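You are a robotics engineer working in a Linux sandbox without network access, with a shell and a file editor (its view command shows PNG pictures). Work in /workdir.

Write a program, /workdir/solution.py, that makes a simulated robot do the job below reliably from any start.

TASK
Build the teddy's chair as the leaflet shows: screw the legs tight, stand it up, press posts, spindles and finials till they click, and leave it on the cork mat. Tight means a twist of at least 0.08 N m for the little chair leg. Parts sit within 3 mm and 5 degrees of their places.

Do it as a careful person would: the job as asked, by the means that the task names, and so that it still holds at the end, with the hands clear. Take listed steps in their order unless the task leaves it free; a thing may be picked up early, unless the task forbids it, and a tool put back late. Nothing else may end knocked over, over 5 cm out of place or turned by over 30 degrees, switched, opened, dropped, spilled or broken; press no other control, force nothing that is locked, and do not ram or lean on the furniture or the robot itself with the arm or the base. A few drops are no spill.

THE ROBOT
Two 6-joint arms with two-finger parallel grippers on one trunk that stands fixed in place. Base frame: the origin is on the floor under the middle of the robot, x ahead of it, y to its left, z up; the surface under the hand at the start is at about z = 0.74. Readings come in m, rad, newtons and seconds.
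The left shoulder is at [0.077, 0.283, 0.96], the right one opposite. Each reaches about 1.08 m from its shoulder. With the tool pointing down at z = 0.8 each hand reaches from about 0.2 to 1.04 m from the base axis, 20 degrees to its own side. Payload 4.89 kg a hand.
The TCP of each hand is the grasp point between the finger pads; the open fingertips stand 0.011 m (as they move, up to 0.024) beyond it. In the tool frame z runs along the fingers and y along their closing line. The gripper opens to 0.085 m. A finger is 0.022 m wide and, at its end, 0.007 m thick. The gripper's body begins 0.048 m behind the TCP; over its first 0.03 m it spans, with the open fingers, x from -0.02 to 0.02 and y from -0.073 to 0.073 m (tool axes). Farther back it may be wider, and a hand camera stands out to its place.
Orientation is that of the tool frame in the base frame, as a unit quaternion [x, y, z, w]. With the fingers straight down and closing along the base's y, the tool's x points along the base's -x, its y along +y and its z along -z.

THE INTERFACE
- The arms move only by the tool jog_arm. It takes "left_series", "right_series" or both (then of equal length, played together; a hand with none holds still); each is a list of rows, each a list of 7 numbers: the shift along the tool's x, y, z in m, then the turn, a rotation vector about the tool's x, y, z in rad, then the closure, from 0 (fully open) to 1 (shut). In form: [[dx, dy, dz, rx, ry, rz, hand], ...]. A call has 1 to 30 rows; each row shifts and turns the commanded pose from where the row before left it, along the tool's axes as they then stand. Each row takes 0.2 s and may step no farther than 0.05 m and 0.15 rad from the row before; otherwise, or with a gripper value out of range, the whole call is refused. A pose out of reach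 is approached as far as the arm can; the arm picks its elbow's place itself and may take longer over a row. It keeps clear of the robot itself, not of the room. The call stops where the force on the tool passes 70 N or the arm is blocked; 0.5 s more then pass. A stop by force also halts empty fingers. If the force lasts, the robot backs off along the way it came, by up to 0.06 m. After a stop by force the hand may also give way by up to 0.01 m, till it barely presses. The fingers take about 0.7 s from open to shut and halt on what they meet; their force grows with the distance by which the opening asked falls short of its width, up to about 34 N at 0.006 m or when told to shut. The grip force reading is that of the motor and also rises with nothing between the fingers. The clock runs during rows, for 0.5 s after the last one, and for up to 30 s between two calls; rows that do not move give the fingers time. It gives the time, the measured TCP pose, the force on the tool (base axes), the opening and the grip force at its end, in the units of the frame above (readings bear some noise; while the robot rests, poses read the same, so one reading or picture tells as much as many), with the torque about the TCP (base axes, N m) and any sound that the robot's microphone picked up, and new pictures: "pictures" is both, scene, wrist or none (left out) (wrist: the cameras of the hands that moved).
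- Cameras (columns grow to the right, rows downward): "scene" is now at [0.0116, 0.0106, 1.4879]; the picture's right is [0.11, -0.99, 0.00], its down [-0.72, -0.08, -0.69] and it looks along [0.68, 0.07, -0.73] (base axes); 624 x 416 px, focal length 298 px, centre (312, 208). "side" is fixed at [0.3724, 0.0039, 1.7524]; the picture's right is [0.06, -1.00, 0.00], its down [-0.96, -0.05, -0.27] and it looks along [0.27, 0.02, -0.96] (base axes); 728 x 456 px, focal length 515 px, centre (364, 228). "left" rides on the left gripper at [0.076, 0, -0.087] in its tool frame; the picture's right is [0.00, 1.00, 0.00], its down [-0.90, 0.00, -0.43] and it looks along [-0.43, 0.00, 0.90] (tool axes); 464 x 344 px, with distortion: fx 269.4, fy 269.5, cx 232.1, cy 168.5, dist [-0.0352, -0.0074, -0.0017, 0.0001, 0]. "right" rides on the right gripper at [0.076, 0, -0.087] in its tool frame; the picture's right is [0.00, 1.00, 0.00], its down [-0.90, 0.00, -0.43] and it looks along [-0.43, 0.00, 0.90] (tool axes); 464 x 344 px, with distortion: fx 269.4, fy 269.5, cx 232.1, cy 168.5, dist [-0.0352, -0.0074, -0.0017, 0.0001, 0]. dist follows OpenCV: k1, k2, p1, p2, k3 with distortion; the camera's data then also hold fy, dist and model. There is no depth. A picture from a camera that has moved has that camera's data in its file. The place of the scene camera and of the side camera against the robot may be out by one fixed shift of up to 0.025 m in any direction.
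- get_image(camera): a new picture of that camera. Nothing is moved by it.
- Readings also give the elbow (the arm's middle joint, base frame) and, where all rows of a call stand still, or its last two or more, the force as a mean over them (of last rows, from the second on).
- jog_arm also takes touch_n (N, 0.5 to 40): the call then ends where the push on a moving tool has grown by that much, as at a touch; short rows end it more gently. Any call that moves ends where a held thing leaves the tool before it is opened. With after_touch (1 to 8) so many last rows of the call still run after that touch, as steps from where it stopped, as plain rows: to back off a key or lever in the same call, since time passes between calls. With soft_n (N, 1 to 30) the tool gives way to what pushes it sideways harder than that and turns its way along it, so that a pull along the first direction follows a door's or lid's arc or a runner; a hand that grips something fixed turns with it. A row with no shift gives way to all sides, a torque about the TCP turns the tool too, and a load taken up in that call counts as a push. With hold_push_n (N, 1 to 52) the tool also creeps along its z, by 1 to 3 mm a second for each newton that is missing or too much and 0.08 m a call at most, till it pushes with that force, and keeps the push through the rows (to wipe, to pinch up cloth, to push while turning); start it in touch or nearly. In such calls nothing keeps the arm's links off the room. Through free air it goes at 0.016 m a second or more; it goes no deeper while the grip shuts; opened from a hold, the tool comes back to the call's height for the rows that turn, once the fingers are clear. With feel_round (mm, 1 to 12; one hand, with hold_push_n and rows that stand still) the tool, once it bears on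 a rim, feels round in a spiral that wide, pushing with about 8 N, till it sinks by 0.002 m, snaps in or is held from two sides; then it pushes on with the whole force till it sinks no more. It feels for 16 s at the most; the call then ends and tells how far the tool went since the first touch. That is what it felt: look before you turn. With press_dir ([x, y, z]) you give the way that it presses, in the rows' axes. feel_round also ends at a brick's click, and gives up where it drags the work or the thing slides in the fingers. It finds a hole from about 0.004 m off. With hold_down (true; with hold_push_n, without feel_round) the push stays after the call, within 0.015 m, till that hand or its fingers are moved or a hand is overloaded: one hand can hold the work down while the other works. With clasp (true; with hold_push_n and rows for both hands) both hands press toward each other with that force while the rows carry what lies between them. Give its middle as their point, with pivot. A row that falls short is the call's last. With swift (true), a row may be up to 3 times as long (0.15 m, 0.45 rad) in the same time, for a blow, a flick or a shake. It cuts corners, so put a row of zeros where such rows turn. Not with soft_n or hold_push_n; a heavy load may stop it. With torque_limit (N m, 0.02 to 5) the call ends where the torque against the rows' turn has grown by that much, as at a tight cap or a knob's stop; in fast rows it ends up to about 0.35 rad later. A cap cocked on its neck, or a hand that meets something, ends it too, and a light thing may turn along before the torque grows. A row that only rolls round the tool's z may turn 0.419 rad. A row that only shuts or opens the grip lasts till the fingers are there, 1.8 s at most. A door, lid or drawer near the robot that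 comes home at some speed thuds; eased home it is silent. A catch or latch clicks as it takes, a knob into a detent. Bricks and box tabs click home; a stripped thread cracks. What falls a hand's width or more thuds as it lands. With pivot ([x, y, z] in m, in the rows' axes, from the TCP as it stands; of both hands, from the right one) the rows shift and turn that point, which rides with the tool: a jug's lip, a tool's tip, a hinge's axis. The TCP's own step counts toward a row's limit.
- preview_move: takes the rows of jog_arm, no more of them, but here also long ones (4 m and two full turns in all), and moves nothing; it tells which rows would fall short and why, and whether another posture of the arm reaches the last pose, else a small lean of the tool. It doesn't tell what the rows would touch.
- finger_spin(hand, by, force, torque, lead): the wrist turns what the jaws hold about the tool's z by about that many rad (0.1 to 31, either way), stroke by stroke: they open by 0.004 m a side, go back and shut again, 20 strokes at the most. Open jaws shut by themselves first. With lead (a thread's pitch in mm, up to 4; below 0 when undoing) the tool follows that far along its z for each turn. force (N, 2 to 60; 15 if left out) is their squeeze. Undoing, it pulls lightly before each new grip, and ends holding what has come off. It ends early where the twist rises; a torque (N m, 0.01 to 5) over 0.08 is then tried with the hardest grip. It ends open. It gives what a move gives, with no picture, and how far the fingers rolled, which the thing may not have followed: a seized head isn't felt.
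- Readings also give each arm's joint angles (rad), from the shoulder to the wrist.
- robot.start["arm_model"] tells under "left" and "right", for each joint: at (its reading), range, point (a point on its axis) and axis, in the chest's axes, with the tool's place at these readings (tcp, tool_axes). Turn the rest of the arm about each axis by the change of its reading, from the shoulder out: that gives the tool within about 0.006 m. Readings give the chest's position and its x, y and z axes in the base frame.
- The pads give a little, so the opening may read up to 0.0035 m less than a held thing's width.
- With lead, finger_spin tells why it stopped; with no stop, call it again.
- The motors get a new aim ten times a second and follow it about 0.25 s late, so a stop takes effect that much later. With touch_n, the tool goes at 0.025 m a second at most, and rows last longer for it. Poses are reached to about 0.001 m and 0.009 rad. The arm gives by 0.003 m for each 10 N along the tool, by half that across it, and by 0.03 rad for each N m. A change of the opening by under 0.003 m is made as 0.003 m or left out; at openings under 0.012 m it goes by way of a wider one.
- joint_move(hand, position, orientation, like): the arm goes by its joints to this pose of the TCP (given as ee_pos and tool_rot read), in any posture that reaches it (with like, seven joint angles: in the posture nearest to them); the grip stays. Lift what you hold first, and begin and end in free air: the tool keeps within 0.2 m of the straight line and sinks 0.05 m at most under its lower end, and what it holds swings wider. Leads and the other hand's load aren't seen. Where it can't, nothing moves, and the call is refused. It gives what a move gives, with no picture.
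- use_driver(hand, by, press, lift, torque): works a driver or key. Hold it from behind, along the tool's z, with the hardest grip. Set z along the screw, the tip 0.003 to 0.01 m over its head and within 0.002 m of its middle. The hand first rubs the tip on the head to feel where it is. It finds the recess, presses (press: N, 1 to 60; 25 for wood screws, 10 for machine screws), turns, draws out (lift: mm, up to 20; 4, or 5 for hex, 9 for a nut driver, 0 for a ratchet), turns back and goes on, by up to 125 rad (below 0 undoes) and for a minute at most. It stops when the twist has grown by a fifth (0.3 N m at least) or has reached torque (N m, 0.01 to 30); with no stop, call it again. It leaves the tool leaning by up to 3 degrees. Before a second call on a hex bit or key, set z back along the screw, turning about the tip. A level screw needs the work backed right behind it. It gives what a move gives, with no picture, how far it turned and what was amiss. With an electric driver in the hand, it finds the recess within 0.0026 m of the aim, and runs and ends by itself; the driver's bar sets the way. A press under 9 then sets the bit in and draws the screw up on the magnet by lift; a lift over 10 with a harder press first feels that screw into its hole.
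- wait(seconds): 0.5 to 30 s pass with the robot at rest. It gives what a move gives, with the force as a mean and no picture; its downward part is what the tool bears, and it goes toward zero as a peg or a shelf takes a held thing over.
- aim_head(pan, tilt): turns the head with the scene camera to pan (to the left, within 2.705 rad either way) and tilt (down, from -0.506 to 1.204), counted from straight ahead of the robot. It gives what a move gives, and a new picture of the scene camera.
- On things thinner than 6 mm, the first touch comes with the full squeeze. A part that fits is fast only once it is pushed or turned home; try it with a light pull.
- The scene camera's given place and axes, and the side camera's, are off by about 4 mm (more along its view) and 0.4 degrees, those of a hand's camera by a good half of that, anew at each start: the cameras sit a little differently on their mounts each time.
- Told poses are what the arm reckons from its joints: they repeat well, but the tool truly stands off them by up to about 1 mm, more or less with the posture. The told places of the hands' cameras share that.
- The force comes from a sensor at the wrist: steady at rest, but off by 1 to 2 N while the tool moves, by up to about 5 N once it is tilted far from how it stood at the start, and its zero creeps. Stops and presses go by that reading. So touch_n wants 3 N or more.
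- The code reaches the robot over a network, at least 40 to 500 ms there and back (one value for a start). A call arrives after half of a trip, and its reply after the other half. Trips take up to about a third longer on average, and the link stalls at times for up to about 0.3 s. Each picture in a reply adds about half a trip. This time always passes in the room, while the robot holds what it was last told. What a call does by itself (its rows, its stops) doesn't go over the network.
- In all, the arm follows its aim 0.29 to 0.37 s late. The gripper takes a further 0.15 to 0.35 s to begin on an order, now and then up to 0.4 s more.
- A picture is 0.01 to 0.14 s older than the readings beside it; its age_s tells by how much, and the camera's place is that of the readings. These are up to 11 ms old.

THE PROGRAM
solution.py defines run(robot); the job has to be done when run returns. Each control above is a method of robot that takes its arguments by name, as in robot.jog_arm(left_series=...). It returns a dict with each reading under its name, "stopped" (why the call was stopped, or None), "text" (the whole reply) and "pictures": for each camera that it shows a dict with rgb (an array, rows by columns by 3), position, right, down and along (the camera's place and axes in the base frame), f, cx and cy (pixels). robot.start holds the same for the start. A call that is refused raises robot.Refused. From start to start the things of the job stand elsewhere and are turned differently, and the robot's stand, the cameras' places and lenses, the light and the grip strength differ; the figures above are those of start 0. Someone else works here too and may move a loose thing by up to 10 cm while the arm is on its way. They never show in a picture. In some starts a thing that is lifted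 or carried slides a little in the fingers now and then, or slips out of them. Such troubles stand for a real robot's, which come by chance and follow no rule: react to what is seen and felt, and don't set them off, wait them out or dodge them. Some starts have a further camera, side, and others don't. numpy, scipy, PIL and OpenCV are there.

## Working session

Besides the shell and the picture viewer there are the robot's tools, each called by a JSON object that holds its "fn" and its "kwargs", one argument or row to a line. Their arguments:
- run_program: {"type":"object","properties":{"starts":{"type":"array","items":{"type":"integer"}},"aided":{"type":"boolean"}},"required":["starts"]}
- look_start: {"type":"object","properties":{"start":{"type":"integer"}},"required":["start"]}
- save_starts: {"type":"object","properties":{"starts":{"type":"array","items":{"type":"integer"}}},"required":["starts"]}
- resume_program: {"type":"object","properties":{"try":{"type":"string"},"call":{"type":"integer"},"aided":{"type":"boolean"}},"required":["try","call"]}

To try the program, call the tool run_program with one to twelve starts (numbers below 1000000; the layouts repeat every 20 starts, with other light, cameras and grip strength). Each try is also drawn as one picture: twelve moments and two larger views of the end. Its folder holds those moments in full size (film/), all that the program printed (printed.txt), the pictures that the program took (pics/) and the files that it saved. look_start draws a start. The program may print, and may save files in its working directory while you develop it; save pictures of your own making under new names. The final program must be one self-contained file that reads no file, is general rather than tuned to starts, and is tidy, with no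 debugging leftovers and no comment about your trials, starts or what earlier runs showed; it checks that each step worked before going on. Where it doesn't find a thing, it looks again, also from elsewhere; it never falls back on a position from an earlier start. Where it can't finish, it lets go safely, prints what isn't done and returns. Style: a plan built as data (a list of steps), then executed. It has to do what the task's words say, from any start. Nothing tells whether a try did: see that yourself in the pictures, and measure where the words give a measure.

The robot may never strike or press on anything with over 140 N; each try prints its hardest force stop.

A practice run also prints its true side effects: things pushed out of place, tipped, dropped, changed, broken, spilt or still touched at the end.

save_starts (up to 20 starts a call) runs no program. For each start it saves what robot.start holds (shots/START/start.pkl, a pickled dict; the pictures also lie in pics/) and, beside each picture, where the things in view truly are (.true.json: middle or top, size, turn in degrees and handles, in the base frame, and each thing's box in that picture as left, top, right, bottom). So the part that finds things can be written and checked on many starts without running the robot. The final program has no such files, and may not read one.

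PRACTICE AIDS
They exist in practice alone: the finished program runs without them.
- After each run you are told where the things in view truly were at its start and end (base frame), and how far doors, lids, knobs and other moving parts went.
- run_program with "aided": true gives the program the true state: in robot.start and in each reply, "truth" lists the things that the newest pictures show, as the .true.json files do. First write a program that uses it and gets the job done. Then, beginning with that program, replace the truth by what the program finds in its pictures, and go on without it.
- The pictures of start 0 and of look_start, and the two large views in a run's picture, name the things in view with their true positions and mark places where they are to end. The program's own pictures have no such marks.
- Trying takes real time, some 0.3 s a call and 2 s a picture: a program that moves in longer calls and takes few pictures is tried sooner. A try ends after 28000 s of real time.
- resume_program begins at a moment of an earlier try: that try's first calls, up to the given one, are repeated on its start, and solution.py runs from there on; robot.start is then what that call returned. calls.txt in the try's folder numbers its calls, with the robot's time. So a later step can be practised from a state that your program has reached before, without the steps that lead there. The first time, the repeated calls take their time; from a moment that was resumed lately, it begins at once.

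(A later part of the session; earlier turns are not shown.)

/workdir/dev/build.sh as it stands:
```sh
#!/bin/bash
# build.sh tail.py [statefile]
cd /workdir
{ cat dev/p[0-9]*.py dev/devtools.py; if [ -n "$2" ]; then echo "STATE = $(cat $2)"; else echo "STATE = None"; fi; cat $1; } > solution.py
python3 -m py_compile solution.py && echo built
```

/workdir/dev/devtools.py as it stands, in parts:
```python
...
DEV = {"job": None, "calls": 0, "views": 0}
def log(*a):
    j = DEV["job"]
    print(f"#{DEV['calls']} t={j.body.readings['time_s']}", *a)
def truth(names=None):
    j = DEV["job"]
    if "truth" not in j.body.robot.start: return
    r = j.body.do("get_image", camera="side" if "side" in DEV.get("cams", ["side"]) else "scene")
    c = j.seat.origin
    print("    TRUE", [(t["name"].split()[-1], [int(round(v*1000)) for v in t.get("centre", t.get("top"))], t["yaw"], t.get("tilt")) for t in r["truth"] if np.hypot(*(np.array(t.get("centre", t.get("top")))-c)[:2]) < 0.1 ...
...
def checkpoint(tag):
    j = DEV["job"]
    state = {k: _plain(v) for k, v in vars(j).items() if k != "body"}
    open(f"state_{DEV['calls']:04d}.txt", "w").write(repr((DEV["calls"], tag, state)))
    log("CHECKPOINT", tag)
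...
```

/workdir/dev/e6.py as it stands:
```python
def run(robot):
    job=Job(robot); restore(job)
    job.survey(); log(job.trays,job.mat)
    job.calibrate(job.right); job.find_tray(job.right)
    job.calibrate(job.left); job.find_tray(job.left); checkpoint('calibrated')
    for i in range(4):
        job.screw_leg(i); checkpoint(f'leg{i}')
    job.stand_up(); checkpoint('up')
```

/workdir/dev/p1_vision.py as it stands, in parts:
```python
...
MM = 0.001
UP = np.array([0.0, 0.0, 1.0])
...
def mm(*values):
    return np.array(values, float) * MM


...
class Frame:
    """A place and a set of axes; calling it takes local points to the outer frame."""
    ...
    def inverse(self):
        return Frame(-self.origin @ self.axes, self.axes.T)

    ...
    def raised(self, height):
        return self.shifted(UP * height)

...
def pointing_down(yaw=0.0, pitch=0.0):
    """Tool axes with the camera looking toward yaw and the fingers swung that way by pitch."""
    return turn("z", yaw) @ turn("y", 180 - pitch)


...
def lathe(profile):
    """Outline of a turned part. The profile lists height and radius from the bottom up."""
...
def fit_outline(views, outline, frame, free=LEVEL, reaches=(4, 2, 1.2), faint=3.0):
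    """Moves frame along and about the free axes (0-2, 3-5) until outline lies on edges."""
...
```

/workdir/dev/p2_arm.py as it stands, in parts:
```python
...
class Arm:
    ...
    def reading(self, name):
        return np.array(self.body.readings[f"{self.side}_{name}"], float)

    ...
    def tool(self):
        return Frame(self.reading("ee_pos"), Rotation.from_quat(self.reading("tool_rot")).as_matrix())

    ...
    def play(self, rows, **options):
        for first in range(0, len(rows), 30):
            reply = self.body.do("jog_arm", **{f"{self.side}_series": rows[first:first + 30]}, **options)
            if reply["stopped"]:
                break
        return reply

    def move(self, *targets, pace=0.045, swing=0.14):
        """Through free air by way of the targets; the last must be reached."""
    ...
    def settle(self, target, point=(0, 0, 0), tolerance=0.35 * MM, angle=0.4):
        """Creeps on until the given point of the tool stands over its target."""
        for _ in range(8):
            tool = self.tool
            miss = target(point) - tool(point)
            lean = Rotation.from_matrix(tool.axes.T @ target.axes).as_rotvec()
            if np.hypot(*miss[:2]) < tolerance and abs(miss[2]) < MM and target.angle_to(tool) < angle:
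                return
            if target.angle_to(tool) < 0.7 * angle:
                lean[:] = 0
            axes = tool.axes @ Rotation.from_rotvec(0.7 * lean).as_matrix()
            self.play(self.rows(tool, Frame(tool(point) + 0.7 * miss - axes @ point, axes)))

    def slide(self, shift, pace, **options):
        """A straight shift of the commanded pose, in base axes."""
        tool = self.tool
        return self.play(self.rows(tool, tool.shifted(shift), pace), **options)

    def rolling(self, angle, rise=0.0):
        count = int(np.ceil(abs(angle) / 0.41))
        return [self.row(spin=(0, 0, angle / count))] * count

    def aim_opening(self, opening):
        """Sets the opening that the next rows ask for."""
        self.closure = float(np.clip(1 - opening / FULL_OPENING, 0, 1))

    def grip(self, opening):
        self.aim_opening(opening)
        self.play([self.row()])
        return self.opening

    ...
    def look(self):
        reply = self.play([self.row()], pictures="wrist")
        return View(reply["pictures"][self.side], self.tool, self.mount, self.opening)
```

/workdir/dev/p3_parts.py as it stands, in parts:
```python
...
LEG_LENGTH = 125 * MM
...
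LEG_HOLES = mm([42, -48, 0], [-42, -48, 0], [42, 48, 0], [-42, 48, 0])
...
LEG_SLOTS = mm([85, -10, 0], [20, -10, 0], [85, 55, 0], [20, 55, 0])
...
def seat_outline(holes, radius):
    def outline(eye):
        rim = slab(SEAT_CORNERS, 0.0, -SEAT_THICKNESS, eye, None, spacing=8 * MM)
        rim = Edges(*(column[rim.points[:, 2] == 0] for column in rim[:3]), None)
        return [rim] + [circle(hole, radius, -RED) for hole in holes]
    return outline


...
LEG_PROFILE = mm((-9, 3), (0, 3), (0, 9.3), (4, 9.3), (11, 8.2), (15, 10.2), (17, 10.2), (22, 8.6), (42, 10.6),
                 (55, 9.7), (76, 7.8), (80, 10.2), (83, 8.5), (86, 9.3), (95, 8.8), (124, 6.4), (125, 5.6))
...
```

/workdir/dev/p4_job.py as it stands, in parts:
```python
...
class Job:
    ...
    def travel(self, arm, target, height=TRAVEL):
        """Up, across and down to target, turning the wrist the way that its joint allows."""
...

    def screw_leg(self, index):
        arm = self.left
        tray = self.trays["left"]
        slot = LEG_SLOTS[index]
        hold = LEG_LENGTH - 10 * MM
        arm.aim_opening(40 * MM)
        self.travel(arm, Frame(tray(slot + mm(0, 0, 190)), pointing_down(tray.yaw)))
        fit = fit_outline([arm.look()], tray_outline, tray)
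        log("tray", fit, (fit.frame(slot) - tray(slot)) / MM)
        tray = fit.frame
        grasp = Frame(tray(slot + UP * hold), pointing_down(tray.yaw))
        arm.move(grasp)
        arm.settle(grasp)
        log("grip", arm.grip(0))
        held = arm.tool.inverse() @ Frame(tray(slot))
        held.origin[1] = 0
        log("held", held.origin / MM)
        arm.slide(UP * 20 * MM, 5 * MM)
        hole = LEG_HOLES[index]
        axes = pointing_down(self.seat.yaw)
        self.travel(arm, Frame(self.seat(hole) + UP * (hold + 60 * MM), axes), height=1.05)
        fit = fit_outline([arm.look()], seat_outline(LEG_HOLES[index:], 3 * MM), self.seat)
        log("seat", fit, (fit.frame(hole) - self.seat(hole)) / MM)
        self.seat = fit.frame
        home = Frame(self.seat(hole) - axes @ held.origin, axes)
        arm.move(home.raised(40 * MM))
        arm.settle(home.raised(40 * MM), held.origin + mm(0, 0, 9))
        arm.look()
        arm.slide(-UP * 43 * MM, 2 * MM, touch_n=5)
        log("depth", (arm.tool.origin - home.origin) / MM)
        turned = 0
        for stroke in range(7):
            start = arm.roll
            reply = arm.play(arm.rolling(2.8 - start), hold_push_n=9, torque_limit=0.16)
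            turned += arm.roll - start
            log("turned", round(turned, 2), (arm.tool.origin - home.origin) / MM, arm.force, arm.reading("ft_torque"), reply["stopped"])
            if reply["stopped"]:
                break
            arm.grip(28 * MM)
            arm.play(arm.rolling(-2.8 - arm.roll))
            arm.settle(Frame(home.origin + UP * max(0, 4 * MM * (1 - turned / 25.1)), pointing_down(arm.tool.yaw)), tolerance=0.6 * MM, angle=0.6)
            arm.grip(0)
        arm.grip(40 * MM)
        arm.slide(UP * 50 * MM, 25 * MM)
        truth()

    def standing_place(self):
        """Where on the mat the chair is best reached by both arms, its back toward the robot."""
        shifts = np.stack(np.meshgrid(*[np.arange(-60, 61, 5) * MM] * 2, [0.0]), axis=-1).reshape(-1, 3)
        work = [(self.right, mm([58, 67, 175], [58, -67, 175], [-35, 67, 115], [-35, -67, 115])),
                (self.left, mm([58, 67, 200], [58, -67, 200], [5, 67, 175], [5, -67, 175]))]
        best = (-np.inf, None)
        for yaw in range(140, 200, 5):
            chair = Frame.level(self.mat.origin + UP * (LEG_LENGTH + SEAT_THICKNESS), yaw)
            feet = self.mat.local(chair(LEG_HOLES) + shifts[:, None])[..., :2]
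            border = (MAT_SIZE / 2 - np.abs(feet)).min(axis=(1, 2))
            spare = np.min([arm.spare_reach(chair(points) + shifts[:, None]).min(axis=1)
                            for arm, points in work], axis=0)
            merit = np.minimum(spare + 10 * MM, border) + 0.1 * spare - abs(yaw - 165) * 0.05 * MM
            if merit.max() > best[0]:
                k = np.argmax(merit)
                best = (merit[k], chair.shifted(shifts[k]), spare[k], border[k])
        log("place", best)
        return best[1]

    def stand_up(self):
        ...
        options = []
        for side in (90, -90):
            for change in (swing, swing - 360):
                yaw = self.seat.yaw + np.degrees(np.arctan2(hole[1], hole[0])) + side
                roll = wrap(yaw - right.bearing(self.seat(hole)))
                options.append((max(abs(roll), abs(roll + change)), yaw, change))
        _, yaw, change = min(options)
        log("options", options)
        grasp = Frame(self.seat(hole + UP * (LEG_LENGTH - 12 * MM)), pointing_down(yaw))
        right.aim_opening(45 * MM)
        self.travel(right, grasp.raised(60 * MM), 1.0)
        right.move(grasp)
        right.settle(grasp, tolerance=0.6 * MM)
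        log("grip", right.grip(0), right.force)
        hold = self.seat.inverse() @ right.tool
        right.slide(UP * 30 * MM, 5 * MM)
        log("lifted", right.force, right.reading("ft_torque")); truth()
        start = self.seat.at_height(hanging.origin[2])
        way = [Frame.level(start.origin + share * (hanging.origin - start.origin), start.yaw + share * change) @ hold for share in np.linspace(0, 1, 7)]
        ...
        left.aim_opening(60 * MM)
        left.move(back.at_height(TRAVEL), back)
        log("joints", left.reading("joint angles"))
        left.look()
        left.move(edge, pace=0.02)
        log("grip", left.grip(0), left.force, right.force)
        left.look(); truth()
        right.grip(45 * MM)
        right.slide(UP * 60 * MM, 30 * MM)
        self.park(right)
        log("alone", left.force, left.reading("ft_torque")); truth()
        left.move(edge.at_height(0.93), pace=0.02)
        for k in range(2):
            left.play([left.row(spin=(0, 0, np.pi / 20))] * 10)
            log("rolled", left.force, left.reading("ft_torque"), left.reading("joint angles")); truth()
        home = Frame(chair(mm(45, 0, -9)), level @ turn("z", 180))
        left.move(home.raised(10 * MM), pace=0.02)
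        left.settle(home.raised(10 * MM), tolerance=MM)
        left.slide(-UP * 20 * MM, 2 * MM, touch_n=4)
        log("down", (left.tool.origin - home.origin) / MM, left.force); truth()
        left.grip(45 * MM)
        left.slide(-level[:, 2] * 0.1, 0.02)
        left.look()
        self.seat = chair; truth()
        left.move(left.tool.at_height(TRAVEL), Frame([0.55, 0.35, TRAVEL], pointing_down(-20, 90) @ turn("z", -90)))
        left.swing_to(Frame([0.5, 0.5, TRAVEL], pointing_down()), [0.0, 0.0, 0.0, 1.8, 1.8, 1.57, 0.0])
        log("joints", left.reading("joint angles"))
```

```bash
cd /workdir; python3 - <<'E'
s=open('dev/p4_job.py').read()
a=s.index("    def screw_leg"); b=s.index("    def standing_place")
s=s[:a]+'''    def screw_leg(self, index):
        arm = self.left
        tray = self.trays["left"]
        slot = LEG_SLOTS[index]
        hold = 85 * MM
        arm.aim_opening(36 * MM)
        self.travel(arm, Frame(tray(slot + mm(0, 0, 170)), pointing_down(tray.yaw)), height=0.98)
        view = arm.look()
        fit = fit_outline([view], tray_outline, tray)
        log("tray", fit.share, (fit.frame(slot) - tray(slot)) / MM)
        tray = fit.frame
        fit = fit_outline([view], lathe(LEG_PROFILE[2:]), tray @ Frame(slot), (0, 1))
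        log("part", fit.share, (fit.frame.origin - tray(slot)) / MM)
        grasp = Frame(tray(slot + UP * hold), pointing_down(tray.yaw))
        arm.move(grasp, pace=0.03)
        arm.settle(grasp)
        log("grip", arm.grip(0))
        held = arm.tool.inverse() @ Frame(tray(slot))
        held.origin[1] = 0
        log("held", held.origin / MM)
        arm.look()
        arm.slide(UP * 20 * MM, 5 * MM)
        hole = LEG_HOLES[index]
        axes = pointing_down(self.seat.yaw)
        self.travel(arm, Frame(self.seat(hole) + UP * (hold + 40 * MM), axes), height=1.01)
        fit = fit_outline([arm.look()], seat_outline(LEG_HOLES[index:], 3 * MM), self.seat)
        log("seat", fit.share, fit.shares, (fit.frame(hole) - self.seat(hole)) / MM, arm.opening)
        self.seat = fit.frame
        home = Frame(self.seat(hole) - axes @ held.origin, axes)
        arm.move(home.raised(30 * MM))
        arm.settle(home.raised(30 * MM), held.origin + mm(0, 0, 9))
        arm.look()
        arm.slide(-UP * 33 * MM, 2 * MM, touch_n=5)
        log("depth", (arm.tool.origin - home.origin) / MM)
        turned = 0
        for stroke in range(7):
            start = arm.roll
            reply = arm.play(arm.rolling(2.8 - start), hold_push_n=9, torque_limit=0.16)
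            turned += arm.roll - start
            log("turned", round(turned, 2), (arm.tool.origin - home.origin) / MM, arm.force, arm.reading("ft_torque"), reply["stopped"])
            if reply["stopped"]:
                break
            arm.grip(30 * MM)
            arm.play(arm.rolling(-2.8 - arm.roll))
            arm.settle(Frame(home.origin + UP * max(0, 4 * MM * (1 - turned / 25.1)), pointing_down(arm.tool.yaw)), tolerance=0.6 * MM, angle=0.6)
            arm.grip(0)
        arm.grip(36 * MM)
        arm.slide(UP * 70 * MM, 25 * MM)
        truth()

'''+s[b:]
s=s.replace("(LEG_LENGTH - 12 * MM)), pointing_down(yaw))","85 * MM), pointing_down(yaw))").replace("grasp.raised(60 * MM), 1.0","grasp.raised(80 * MM), 1.0").replace("right.slide(UP * 60 * MM, 30 * MM)","right.slide(UP * 80 * MM, 30 * MM)")
s=s.replace("        left.grip(45 * MM)\n        left.slide(-level","        self.seat = chair; checkpoint('held')\n        left.grip(45 * MM)\n        left.slide(-level")
open('dev/p4_job.py','w').write(s)
s=open('dev/p2_arm.py').read()
s=s.replace("""            lean = Rotation.from_matrix(tool.axes.T @ target.axes).as_rotvec()
""","""            lean = Rotation.from_matrix(tool.axes.T @ target.axes).as_rotvec()
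            trace("settle", miss / MM, np.degrees(lean))
""")
open('dev/p2_arm.py','w').write(s)
s=open('dev/devtools.py').read()
s=s.replace("def truth(","""def trace(*a):
    print(f"#{DEV['calls']}", *a, file=open("trace.txt", "a"))
def truth(""")
open('dev/devtools.py','w').write(s)
E
dev/build.sh dev/e6.py
```

```text
built
```

{"fn": "run_program", "kwargs": {
  "starts": [0,20,3,5],
  "aided": true
}}

```text
start 0: the program ran to its end; ended at 490 s after 285 calls; force stops 0; side effects: none; picture: runs/011_start0/film.png
truly, at the start (base frame, m): cork mat top [0.718, 0.102, 0.744], turned -110.0 degrees; little chair seat middle [0.718, 0.102, 0.753], turned 70.0 degrees; armrest middle [0.729, 0.32, 0.773], turned -90.0 degrees; armrest middle [0.64, 0.408, 0.773], turned 0.0 degrees; top rail middle [0.58, -0.255, 0.777], turned -90.0 degrees; little chair leg middle [0.769, 0.443, 0.818], turned -90.0 degrees; little chair leg middle [0.769, 0.378, 0.818], turned -90.0 degrees; little chair leg middle [0.704, 0.443, 0.818], turned -90.0 degrees; little chair leg middle [0.704, 0.378, 0.818], turned -90.0 degrees; back post middle [0.76, -0.195, 0.824], turned -90.0 degrees; back post middle [0.76, -0.315, 0.824], turned -90.0 degrees; short arm post middle [0.645, -0.195, 0.789], turned -90.0 degrees; short arm post middle [0.645, -0.315, 0.789], turned -90.0 degrees; back spindle middle [0.703, -0.195, 0.821], turned -90.0 degrees; back spindle middle [0.73, -0.255, 0.821], turned -90.0 degrees; back spindle middle [0.703, -0.315, 0.821], turned -90.0 degrees
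truly, at the end (base frame, m): cork mat top [0.719, 0.102, 0.744], turned -110.0 degrees; little chair seat middle [0.667, 0.068, 0.878], turned 73.0 degrees; armrest middle [0.729, 0.32, 0.773], turned -90.0 degrees; armrest middle [0.64, 0.408, 0.773], turned 0.0 degrees; top rail middle [0.58, -0.255, 0.777], turned -90.0 degrees; little chair leg middle [0.641, 0.126, 0.811], turned -111.0 degrees; little chair leg middle [0.612, 0.035, 0.811], turned -108.0 degrees; little chair leg middle [0.721, 0.102, 0.811], turned -123.0 degrees; little chair leg middle [0.693, 0.01, 0.811], turned -109.0 degrees; back post middle [0.76, -0.195, 0.824], turned -90.0 degrees; back post middle [0.76, -0.315, 0.824], turned -90.0 degrees; short arm post middle [0.645, -0.195, 0.789], turned -90.0 degrees; short arm post middle [0.645, -0.315, 0.789], turned -90.0 degrees; back spindle middle [0.703, -0.195, 0.821], turned -90.0 degrees; back spindle middle [0.73, -0.255, 0.821], turned -90.0 degrees; back spindle middle [0.703, -0.315, 0.821], turned -90.0 degrees
[ 0.12  0.05 -0.01]
    TRUE [('mat', [719, 102, 744], -110.0, None), ('seat', [720, 104, 782], 66.0, 179), ('leg', [779, 129, 849], -110.0, 179), ('leg', [739, 41, 847], -114.0, 179), ('leg', [702, 164, 850], -98.0, 179), ('leg', [662, 76, 849], -113.0, 179)]
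#260 t=454.1 turned [-0.3  0.7 -3.3] [-0.31 -0.12  0.01]
    TRUE [('mat', [719, 102, 744], -110.0, None), ('seat', [666, 70, 869], -112.0, 178), ('leg', [608, 42, 936], 72.0, 178), ('leg', [644, 131, 934], 69.0, 178), ('leg', [686, 11, 938], 84.0, 178), ('leg', [722, 100, 937], 70.0, 178)]
#262 t=457.1 joints [ 0.32  0.44  0.    2.4   1.27 -1.54  1.57]
#265 t=461.4 grip 0.0182 [-1.5 -0.1 -0.6] [ 1.3 -1.  -1.3]
    TRUE [('mat', [719, 102, 744], -110.0, None), ('seat', [667, 70, 870], -112.0, 179), ('leg', [609, 43, 937], 72.0, 179), ('leg', [645, 132, 936], 68.0, 179), ('leg', [686, 11, 938], 84.0, 179), ('leg', [723, 100, 937], 69.0, 179)]
#270 t=468.5 alone [-0.3 -0.9 -0.4] [-0.18  0.22  0.26]
    TRUE [('mat', [719, 102, 744], -110.0, None), ('seat', [667, 70, 870], -112.0, 180), ('leg', [609, 42, 937], 72.0, 180), ('leg', [646, 130, 936], 68.0, 180), ('leg', [687, 9, 937], 84.0, 180), ('leg', [724, 98, 937], 69.0, 180)]
#273 t=473.0 rolled [-0.1 -0.8 -3.8] [-0.08  0.24  0.23] [ 0.32  0.41  0.    2.12  0.96 -1.53  0.  ]
    TRUE [('mat', [719, 102, 744], -110.0, None), ('seat', [666, 69, 931], 165.0, 90), ('leg', [601, 22, 885], 151.0, 90), ('leg', [605, 21, 981], -14.0, 90), ('leg', [680, -8, 881], 158.0, 90), ('leg', [684, -9, 977], -5.0, 90)]
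#275 t=475.8 rolled [ 0.6 -1.9 -3.6] [-0.14  0.3   0.35] [ 0.31  0.41  0.    2.12  0.96 -1.53 -1.57]
    TRUE [('mat', [719, 102, 744], -110.0, None), ('seat', [666, 69, 930], 72.0, 0), ('leg', [641, 128, 863], -112.0, 0), ('leg', [611, 36, 864], -108.0, 0), ('leg', [721, 102, 863], -124.0, 0), ('leg', [691, 11, 863], -109.0, 0)]
#278 t=479.3 down [ 0.19 -0.59  0.1 ] [ 0.8 -1.  -3.1]
    TRUE [('mat', [719, 102, 744], -110.0, None), ('seat', [667, 68, 878], 73.0, 0), ('leg', [641, 126, 811], -111.0, 0), ('leg', [613, 35, 811], -108.0, 0), ('leg', [721, 101, 811], -123.0, 0), ('leg', [693, 10, 811], -109.0, 0)]
#279 t=479.3 CHECKPOINT held
    TRUE [('mat', [719, 102, 744], -110.0, None), ('seat', [667, 68, 878], 73.0, 0), ('leg', [641, 126, 811], -111.0, 0), ('leg', [612, 35, 811], -108.0, 0), ('leg', [721, 102, 811], -123.0, 0), ('leg', [693, 10, 811], -109.0, 0)]
#285 t=489.8 joints [-0.48 -0.13  0.    1.91  1.77  1.57 -0.49]
#285 t=489.8 CHECKPOINT up

start 20: the program crashed; ended at 578 s after 302 calls; force stops 0; side effects: none; picture: runs/011_start20/film.png
truly, at the start (base frame, m): cork mat top [0.718, 0.102, 0.744], turned -110.0 degrees; little chair seat middle [0.718, 0.102, 0.753], turned 70.0 degrees; armrest middle [0.729, 0.32, 0.773], turned -90.0 degrees; armrest middle [0.64, 0.408, 0.773], turned 0.0 degrees; top rail middle [0.58, -0.255, 0.777], turned -90.0 degrees; little chair leg middle [0.769, 0.443, 0.818], turned -90.0 degrees; little chair leg middle [0.769, 0.378, 0.818], turned -90.0 degrees; little chair leg middle [0.704, 0.443, 0.818], turned -90.0 degrees; little chair leg middle [0.704, 0.378, 0.818], turned -90.0 degrees; back post middle [0.76, -0.195, 0.824], turned -90.0 degrees; back post middle [0.76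, -0.315, 0.824], turned -90.0 degrees; short arm post middle [0.645, -0.195, 0.789], turned -90.0 degrees; short arm post middle [0.645, -0.315, 0.789], turned -90.0 degrees; back spindle middle [0.703, -0.195, 0.821], turned -90.0 degrees; back spindle middle [0.73, -0.255, 0.821], turned -90.0 degrees; back spindle middle [0.703, -0.315, 0.821], turned -90.0 degrees
truly, at the end (base frame, m): cork mat top [0.719, 0.101, 0.744], turned -110.0 degrees; little chair seat middle [0.733, 0.092, 0.753], turned 66.0 degrees; armrest middle [0.729, 0.32, 0.773], turned -90.0 degrees; armrest middle [0.64, 0.408, 0.773], turned 0.0 degrees; top rail middle [0.58, -0.255, 0.777], turned -90.0 degrees; little chair leg middle [0.728, 0.276, 0.75], turned 99.0 degrees; little chair leg middle [0.849, 0.204, 0.756], turned 45.0 degrees; little chair leg middle [0.802, 0.2, 0.761], turned -163.0 degrees; little chair leg middle [0.714, 0.153, 0.82], turned -100.0 degrees; back post middle [0.76, -0.195, 0.824], turned -90.0 degrees; back post middle [0.76, -0.315, 0.824], turned -90.0 degrees; short arm post middle [0.645, -0.195, 0.789], turned -90.0 degrees; short arm post middle [0.645, -0.315, 0.789], turned -90.0 degrees; back spindle middle [0.703, -0.195, 0.821], turned -90.0 degrees; back spindle middle [0.73, -0.255, 0.821], turned -90.0 degrees; back spindle middle [0.703, -0.315, 0.821], turned -90.0 degrees
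 7.9] [ 0.23 -0.1   0.03] None
#247 t=467.4 turned 8.09 [ 0.61 -0.33  4.1 ] [-0.3 -1.4 10.6] [ 0.2  -0.08  0.04] None
#254 t=482.1 turned 13.7 [ 0.31 -0.33  2.1 ] [-0.8 -1.3  8.4] [ 0.18 -0.03  0.03] None
#260 t=495.6 turned 19.3 [ 0.81 -0.53  1.3 ] [ 0.6 -1.3  8. ] [ 0.17 -0.02  0.05] None
#267 t=509.7 turned 24.91 [  0.51  -0.43 -57.2 ] [ 0.2 -1.1  0.1] [0.16 0.01 0.01] None
#275 t=524.9 turned 30.52 [ -0.09  -0.13 -59.2 ] [-0.6 -1.4  0. ] [ 0.2  -0.09  0.01] None
#283 t=540.1 turned 36.11 [  0.11  -0.13 -59.9 ] [-0.2 -1.4 -0.1] [ 0.21 -0.04  0.  ] None
    TRUE [('mat', [719, 101, 744], -110.0, None), ('seat', [733, 92, 753], 66.0, 180), ('armrest', [729, 320, 773], -90.0, 0), ('leg', [728, 276, 750], 99.0, 89), ('leg', [849, 204, 756], 45.0, 82), ('leg', [802, 200, 761], -163.0, 101), ('leg', [714, 153, 820], -100.0, 180)]
#294 t=555.2 CHECKPOINT leg3
#294 t=555.2 place (np.float64(0.030820594931106456), [663.  70. 887.] mm, yaw 160.00, tilt 0.00, np.float64(0.021619943426796295), np.float64(0.028908600588426828))
#296 t=564.7 joints [-0.58 -0.25  0.    2.39  0.58 -0.64  1.58]
#296 t=564.7 options [(np.float64(343.66594456269365), np.float64(198.32340516748116), np.float64(182.8625199982285)), (np.float64(160.80342456446516), np.float64(198.32340516748116), np.float64(-177.1374800017715)), (np.float64(163.66594456269365), np.float64(18.323405167481155), np.float64(182.8625199982285)), (np.float64(196.33405543730635), np.float64(18.323405167481155), np.float64(-177.1374800017715))]
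Traceback (most recent call last):
  File "solution.py", line 814, in run
    job.stand_up(); checkpoint('up')
    ~~~~~~~~~~~~^^
  File "solution.py", line 707, in stand_up
    self.travel(right, grasp.raised(80 * MM), 1.0)
    ~~~~~~~~~~~^^^^^^^^^^^^^^^^^^^^^^^^^^^^^^^^^^^
  File "solution.py", line 548, in travel
    arm.move(*[b for a, b in zip([tool] + stops, stops)
    ~~~~~~~~^^^^^^^^^^^^^^^^^^^^^^^^^^^^^^^^^^^^^^^^^^^
  File "solution.py", line 443, in move
    raise Trouble(f"the {self.side} arm does not reach {start.origin.round(3)}")
<run_path>.Trouble: the right arm does not reach [0.73 0.25 0.93]

start 3: the program ran to its end; ended at 587 s after 277 calls; force stops 0; side effects: none; picture: runs/011_start3/film.png
truly, at the start (base frame, m): cork mat top [0.656, 0.019, 0.744], turned -77.0 degrees; little chair seat middle [0.656, 0.019, 0.753], turned 103.0 degrees; armrest middle [0.759, 0.291, 0.773], turned -64.0 degrees; armrest middle [0.64, 0.33, 0.773], turned 26.0 degrees; top rail middle [0.58, -0.305, 0.777], turned -90.0 degrees; little chair leg middle [0.741, 0.419, 0.818], turned -64.0 degrees; little chair leg middle [0.769, 0.36, 0.818], turned -64.0 degrees; little chair leg middle [0.682, 0.39, 0.818], turned -64.0 degrees; little chair leg middle [0.711, 0.332, 0.818], turned -64.0 degrees; back post middle [0.76, -0.245, 0.824], turned -90.0 degrees; back post middle [0.76, -0.365, 0.824], turned -90.0 degrees; short arm post middle [0.645, -0.245, 0.789], turned -90.0 degrees; short arm post middle [0.645, -0.365, 0.789], turned -90.0 degrees; back spindle middle [0.703, -0.245, 0.821], turned -90.0 degrees; back spindle middle [0.73, -0.305, 0.821], turned -90.0 degrees; back spindle middle [0.703, -0.365, 0.821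], turned -90.0 degrees
truly, at the end (base frame, m): cork mat top [0.656, 0.018, 0.744], turned -77.0 degrees; little chair seat middle [0.619, 0.025, 0.878], turned 99.0 degrees; armrest middle [0.759, 0.291, 0.773], turned -64.0 degrees; armrest middle [0.64, 0.33, 0.773], turned 26.0 degrees; top rail middle [0.58, -0.305, 0.777], turned -90.0 degrees; little chair leg middle [0.57, 0.066, 0.811], turned -102.0 degrees; little chair leg middle [0.585, -0.029, 0.811], turned -97.0 degrees; little chair leg middle [0.653, 0.079, 0.811], turned -77.0 degrees; little chair leg middle [0.668, -0.016, 0.811], turned -96.0 degrees; back post middle [0.76, -0.245, 0.824], turned -90.0 degrees; back post middle [0.76, -0.365, 0.824], turned -90.0 degrees; short arm post middle [0.645, -0.245, 0.789], turned -90.0 degrees; short arm post middle [0.645, -0.365, 0.789], turned -90.0 degrees; back spindle middle [0.703, -0.245, 0.821], turned -90.0 degrees; back spindle middle [0.73, -0.305, 0.821], turned -90.0 degrees; back spindle middle [0.703, -0.365, 0.821], turned -90.0 degrees
.3  0.4 -4. ] [ 0.05  0.18 -0.03]
    TRUE [('mat', [656, 18, 744], -77.0, None), ('seat', [652, 16, 781], 105.0, 179), ('leg', [682, 72, 849], -54.0, 179), ('leg', [706, -20, 847], -60.0, 179), ('leg', [601, 51, 850], -79.0, 179), ('leg', [625, -42, 848], -60.0, 179)]
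#252 t=537.8 turned [ 0.3  0.4 -3.8] [-0.21 -0.12  0.  ]
    TRUE [('mat', [656, 18, 744], -77.0, None), ('seat', [622, 18, 869], -79.0, 178), ('leg', [588, -36, 936], 122.0, 178), ('leg', [570, 58, 934], 117.0, 178), ('leg', [671, -20, 938], 96.0, 178), ('leg', [652, 74, 936], 116.0, 178)]
#254 t=542.2 joints [ 0.94  0.66  0.    1.89  0.98 -2.68  1.57]
#257 t=548.0 grip 0.0178 [ 2.8 -5.2  2.7] [ 1.8 -1.1 -1. ]
    TRUE [('mat', [656, 18, 744], -77.0, None), ('seat', [621, 18, 871], -79.0, 179), ('leg', [588, -36, 938], 122.0, 179), ('leg', [570, 58, 937], 117.0, 179), ('leg', [670, -20, 939], 96.0, 179), ('leg', [652, 74, 938], 116.0, 179)]
#262 t=558.4 alone [ 5.1 -5.9  2.8] [-0.16  0.63  0.96]
    TRUE [('mat', [656, 18, 744], -77.0, None), ('seat', [621, 18, 870], -79.0, 180), ('leg', [589, -37, 938], 122.0, 180), ('leg', [571, 57, 937], 116.0, 180), ('leg', [672, -21, 938], 96.0, 180), ('leg', [654, 73, 937], 116.0, 180)]
#265 t=564.1 rolled [ 5.  -6.1 -0.9] [-0.12  0.62  0.99] [ 0.76  0.59  0.    1.78  0.81 -2.51 -0.01]
    TRUE [('mat', [656, 18, 744], -77.0, None), ('seat', [619, 21, 928], -2.0, 90), ('leg', [591, -52, 879], -171.0, 90), ('leg', [589, -52, 975], -171.0, 90), ('leg', [674, -38, 881], 15.0, 90), ('leg', [671, -38, 977], -171.0, 90)]
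#267 t=568.1 rolled [ 5.1 -5.4 -1. ] [-0.19  0.61  0.91] [ 0.76  0.59  0.    1.78  0.81 -2.51 -1.57]
    TRUE [('mat', [656, 18, 744], -77.0, None), ('seat', [619, 25, 931], 99.0, 0), ('leg', [570, 65, 864], -102.0, 0), ('leg', [585, -30, 864], -96.0, 0), ('leg', [653, 79, 864], -76.0, 0), ('leg', [668, -16, 864], -96.0, 0)]
#270 t=572.9 down [-0.08  0.11  0.2 ] [ 5.3 -6.1 -0.2]
    TRUE [('mat', [656, 18, 744], -77.0, None), ('seat', [619, 25, 878], 99.0, 0), ('leg', [570, 66, 811], -102.0, 0), ('leg', [585, -29, 811], -97.0, 0), ('leg', [653, 79, 811], -77.0, 0), ('leg', [668, -16, 811], -96.0, 0)]
#271 t=572.9 CHECKPOINT held
    TRUE [('mat', [656, 18, 744], -77.0, None), ('seat', [619, 25, 878], 99.0, 0), ('leg', [570, 66, 811], -102.0, 0), ('leg', [585, -29, 811], -97.0, 0), ('leg', [653, 79, 811], -77.0, 0), ('leg', [668, -16, 811], -96.0, 0)]
#277 t=587.1 joints [-0.49 -0.14  0.    1.91  1.77  1.57 -0.49]
#277 t=587.1 CHECKPOINT up

start 5: the program crashed; ended at 470 s after 279 calls; force stops 0; side effects: none; picture: runs/011_start5/film.png
truly, at the start (base frame, m): cork mat top [0.766, 0.034, 0.744], turned -111.0 degrees; little chair seat middle [0.766, 0.034, 0.753], turned 69.0 degrees; armrest middle [0.769, 0.294, 0.773], turned -74.0 degrees; armrest middle [0.659, 0.354, 0.773], turned 16.0 degrees; top rail middle [0.63, -0.305, 0.777], turned -90.0 degrees; little chair leg middle [0.774, 0.423, 0.818], turned -74.0 degrees; little chair leg middle [0.792, 0.361, 0.818], turned -74.0 degrees; little chair leg middle [0.712, 0.405, 0.818], turned -74.0 degrees; little chair leg middle [0.729, 0.343, 0.818], turned -74.0 degrees; back post middle [0.81, -0.245, 0.824], turned -90.0 degrees; back post middle [0.81, -0.365,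 0.824], turned -90.0 degrees; short arm post middle [0.695, -0.245, 0.789], turned -90.0 degrees; short arm post middle [0.695, -0.365, 0.789], turned -90.0 degrees; back spindle middle [0.753, -0.245, 0.821], turned -90.0 degrees; back spindle middle [0.78, -0.305, 0.821], turned -90.0 degrees; back spindle middle [0.753, -0.365, 0.821], turned -90.0 degrees
truly, at the end (base frame, m): cork mat top [0.766, 0.034, 0.744], turned -111.0 degrees; little chair seat middle [0.828, 0.037, 0.753], turned 80.0 degrees; armrest middle [0.769, 0.294, 0.773], turned -74.0 degrees; armrest middle [0.659, 0.354, 0.773], turned 16.0 degrees; top rail middle [0.63, -0.305, 0.777], turned -90.0 degrees; little chair leg middle [0.877, 0.076, 0.82], turned -96.0 degrees; little chair leg middle [0.86, -0.018, 0.82], turned -100.0 degrees; little chair leg middle [0.722, 0.231, 0.751], turned 119.0 degrees; little chair leg middle [0.778, -0.003, 0.82], turned -100.0 degrees; back post middle [0.81, -0.245, 0.824], turned -90.0 degrees; back post middle [0.81, -0.365, 0.824], turned -90.0 degrees; short arm post middle [0.695, -0.245, 0.789], turned -90.0 degrees; short arm post middle [0.695, -0.365, 0.789], turned -90.0 degrees; back spindle middle [0.753, -0.245, 0.821], turned -90.0 degrees; back spindle middle [0.78, -0.305, 0.821], turned -90.0 degrees; back spindle middle [0.753, -0.365, 0.821], turned -90.0 degrees
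[-2.97 -0.98  0.  ] 0.0204
#209 t=348.0 depth [ 0.51 -0.05  8.9 ]
#210 t=350.1 turned 2.72 [ 1.41 -1.35  8.8 ] [ 1.  -2.2  9.1] [-0.21 -0.01  0.03] None
#217 t=363.0 turned 8.32 [ 0.11 -0.35  2.6 ] [-0.2 -0.8  8.1] [-0.11 -0.06  0.03] None
#223 t=375.0 turned 13.93 [ -0.59   0.05 -58.1 ] [-1.4  0.   2.7] [-0.04  0.    0.01] None
#231 t=388.6 turned 19.53 [  0.11   0.65 -58.4 ] [0.5 0.7 0. ] [-0.08  0.08  0.01] None
#239 t=401.8 turned 25.14 [ -0.59   0.15 -58.5 ] [0.1 0.1 0.1] [-0.02  0.01  0.02] None
#247 t=415.1 turned 30.74 [ -0.59   0.25 -59.3 ] [-0.4  0.3  0. ] [-0.05 -0.06  0.01] None
#256 t=429.4 turned 36.33 [ -0.29  -0.65 -58.2 ] [-0.5  0.3 -0.2] [-0.04 -0.07  0.  ] None
    TRUE [('mat', [766, 34, 744], -111.0, None), ('seat', [828, 37, 753], 80.0, 180), ('leg', [877, 76, 820], -96.0, 180), ('leg', [860, -18, 820], -100.0, 180), ('leg', [778, -3, 820], -100.0, 180)]
#266 t=441.4 CHECKPOINT leg3
#266 t=441.4 place (np.float64(0.030798508115817188), [711.   6. 887.] mm, yaw 160.00, tilt 0.00, np.float64(0.02139907527390361), np.float64(0.028908600588426828))
#268 t=450.0 joints [-0.58 -0.24  0.    2.39  0.58 -0.63  1.57]
#268 t=450.0 options [(np.float64(352.794977530271), np.float64(203.34421604919396), np.float64(177.8417091165157)), (np.float64(174.95326841375532), np.float64(203.34421604919396), np.float64(-182.1582908834843)), (np.float64(172.79497753027098), np.float64(23.344216049193946), np.float64(177.8417091165157)), (np.float64(187.20502246972902), np.float64(23.344216049193946), np.float64(-182.1582908834843))]
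#271 t=456.5 grip 0.0 [ 0.3 -0.5  0.4]
#272 t=458.6 lifted [-0.9 -0.3 -0.5] [ 0.04 -0.14  0.  ]
    TRUE [('mat', [766, 34, 744], -111.0, None), ('seat', [828, 37, 753], 80.0, 180), ('leg', [877, 76, 820], -96.0, 180), ('leg', [860, -18, 820], -100.0, 180), ('leg', [778, -3, 820], -100.0, 180)]
Traceback (most recent call last):
  File "solution.py", line 814, in run
    job.stand_up(); checkpoint('up')
    ~~~~~~~~~~~~^^
  File "solution.py", line 716, in stand_up
    right.move(*way, pace=0.025)
    ~~~~~~~~~~^^^^^^^^^^^^^^^^^^
  File "solution.py", line 443, in move
    raise Trouble(f"the {self.side} arm does not reach {start.origin.round(3)}")
<run_path>.Trouble: the right arm does not reach [ 0.73 -0.05  0.96]
```

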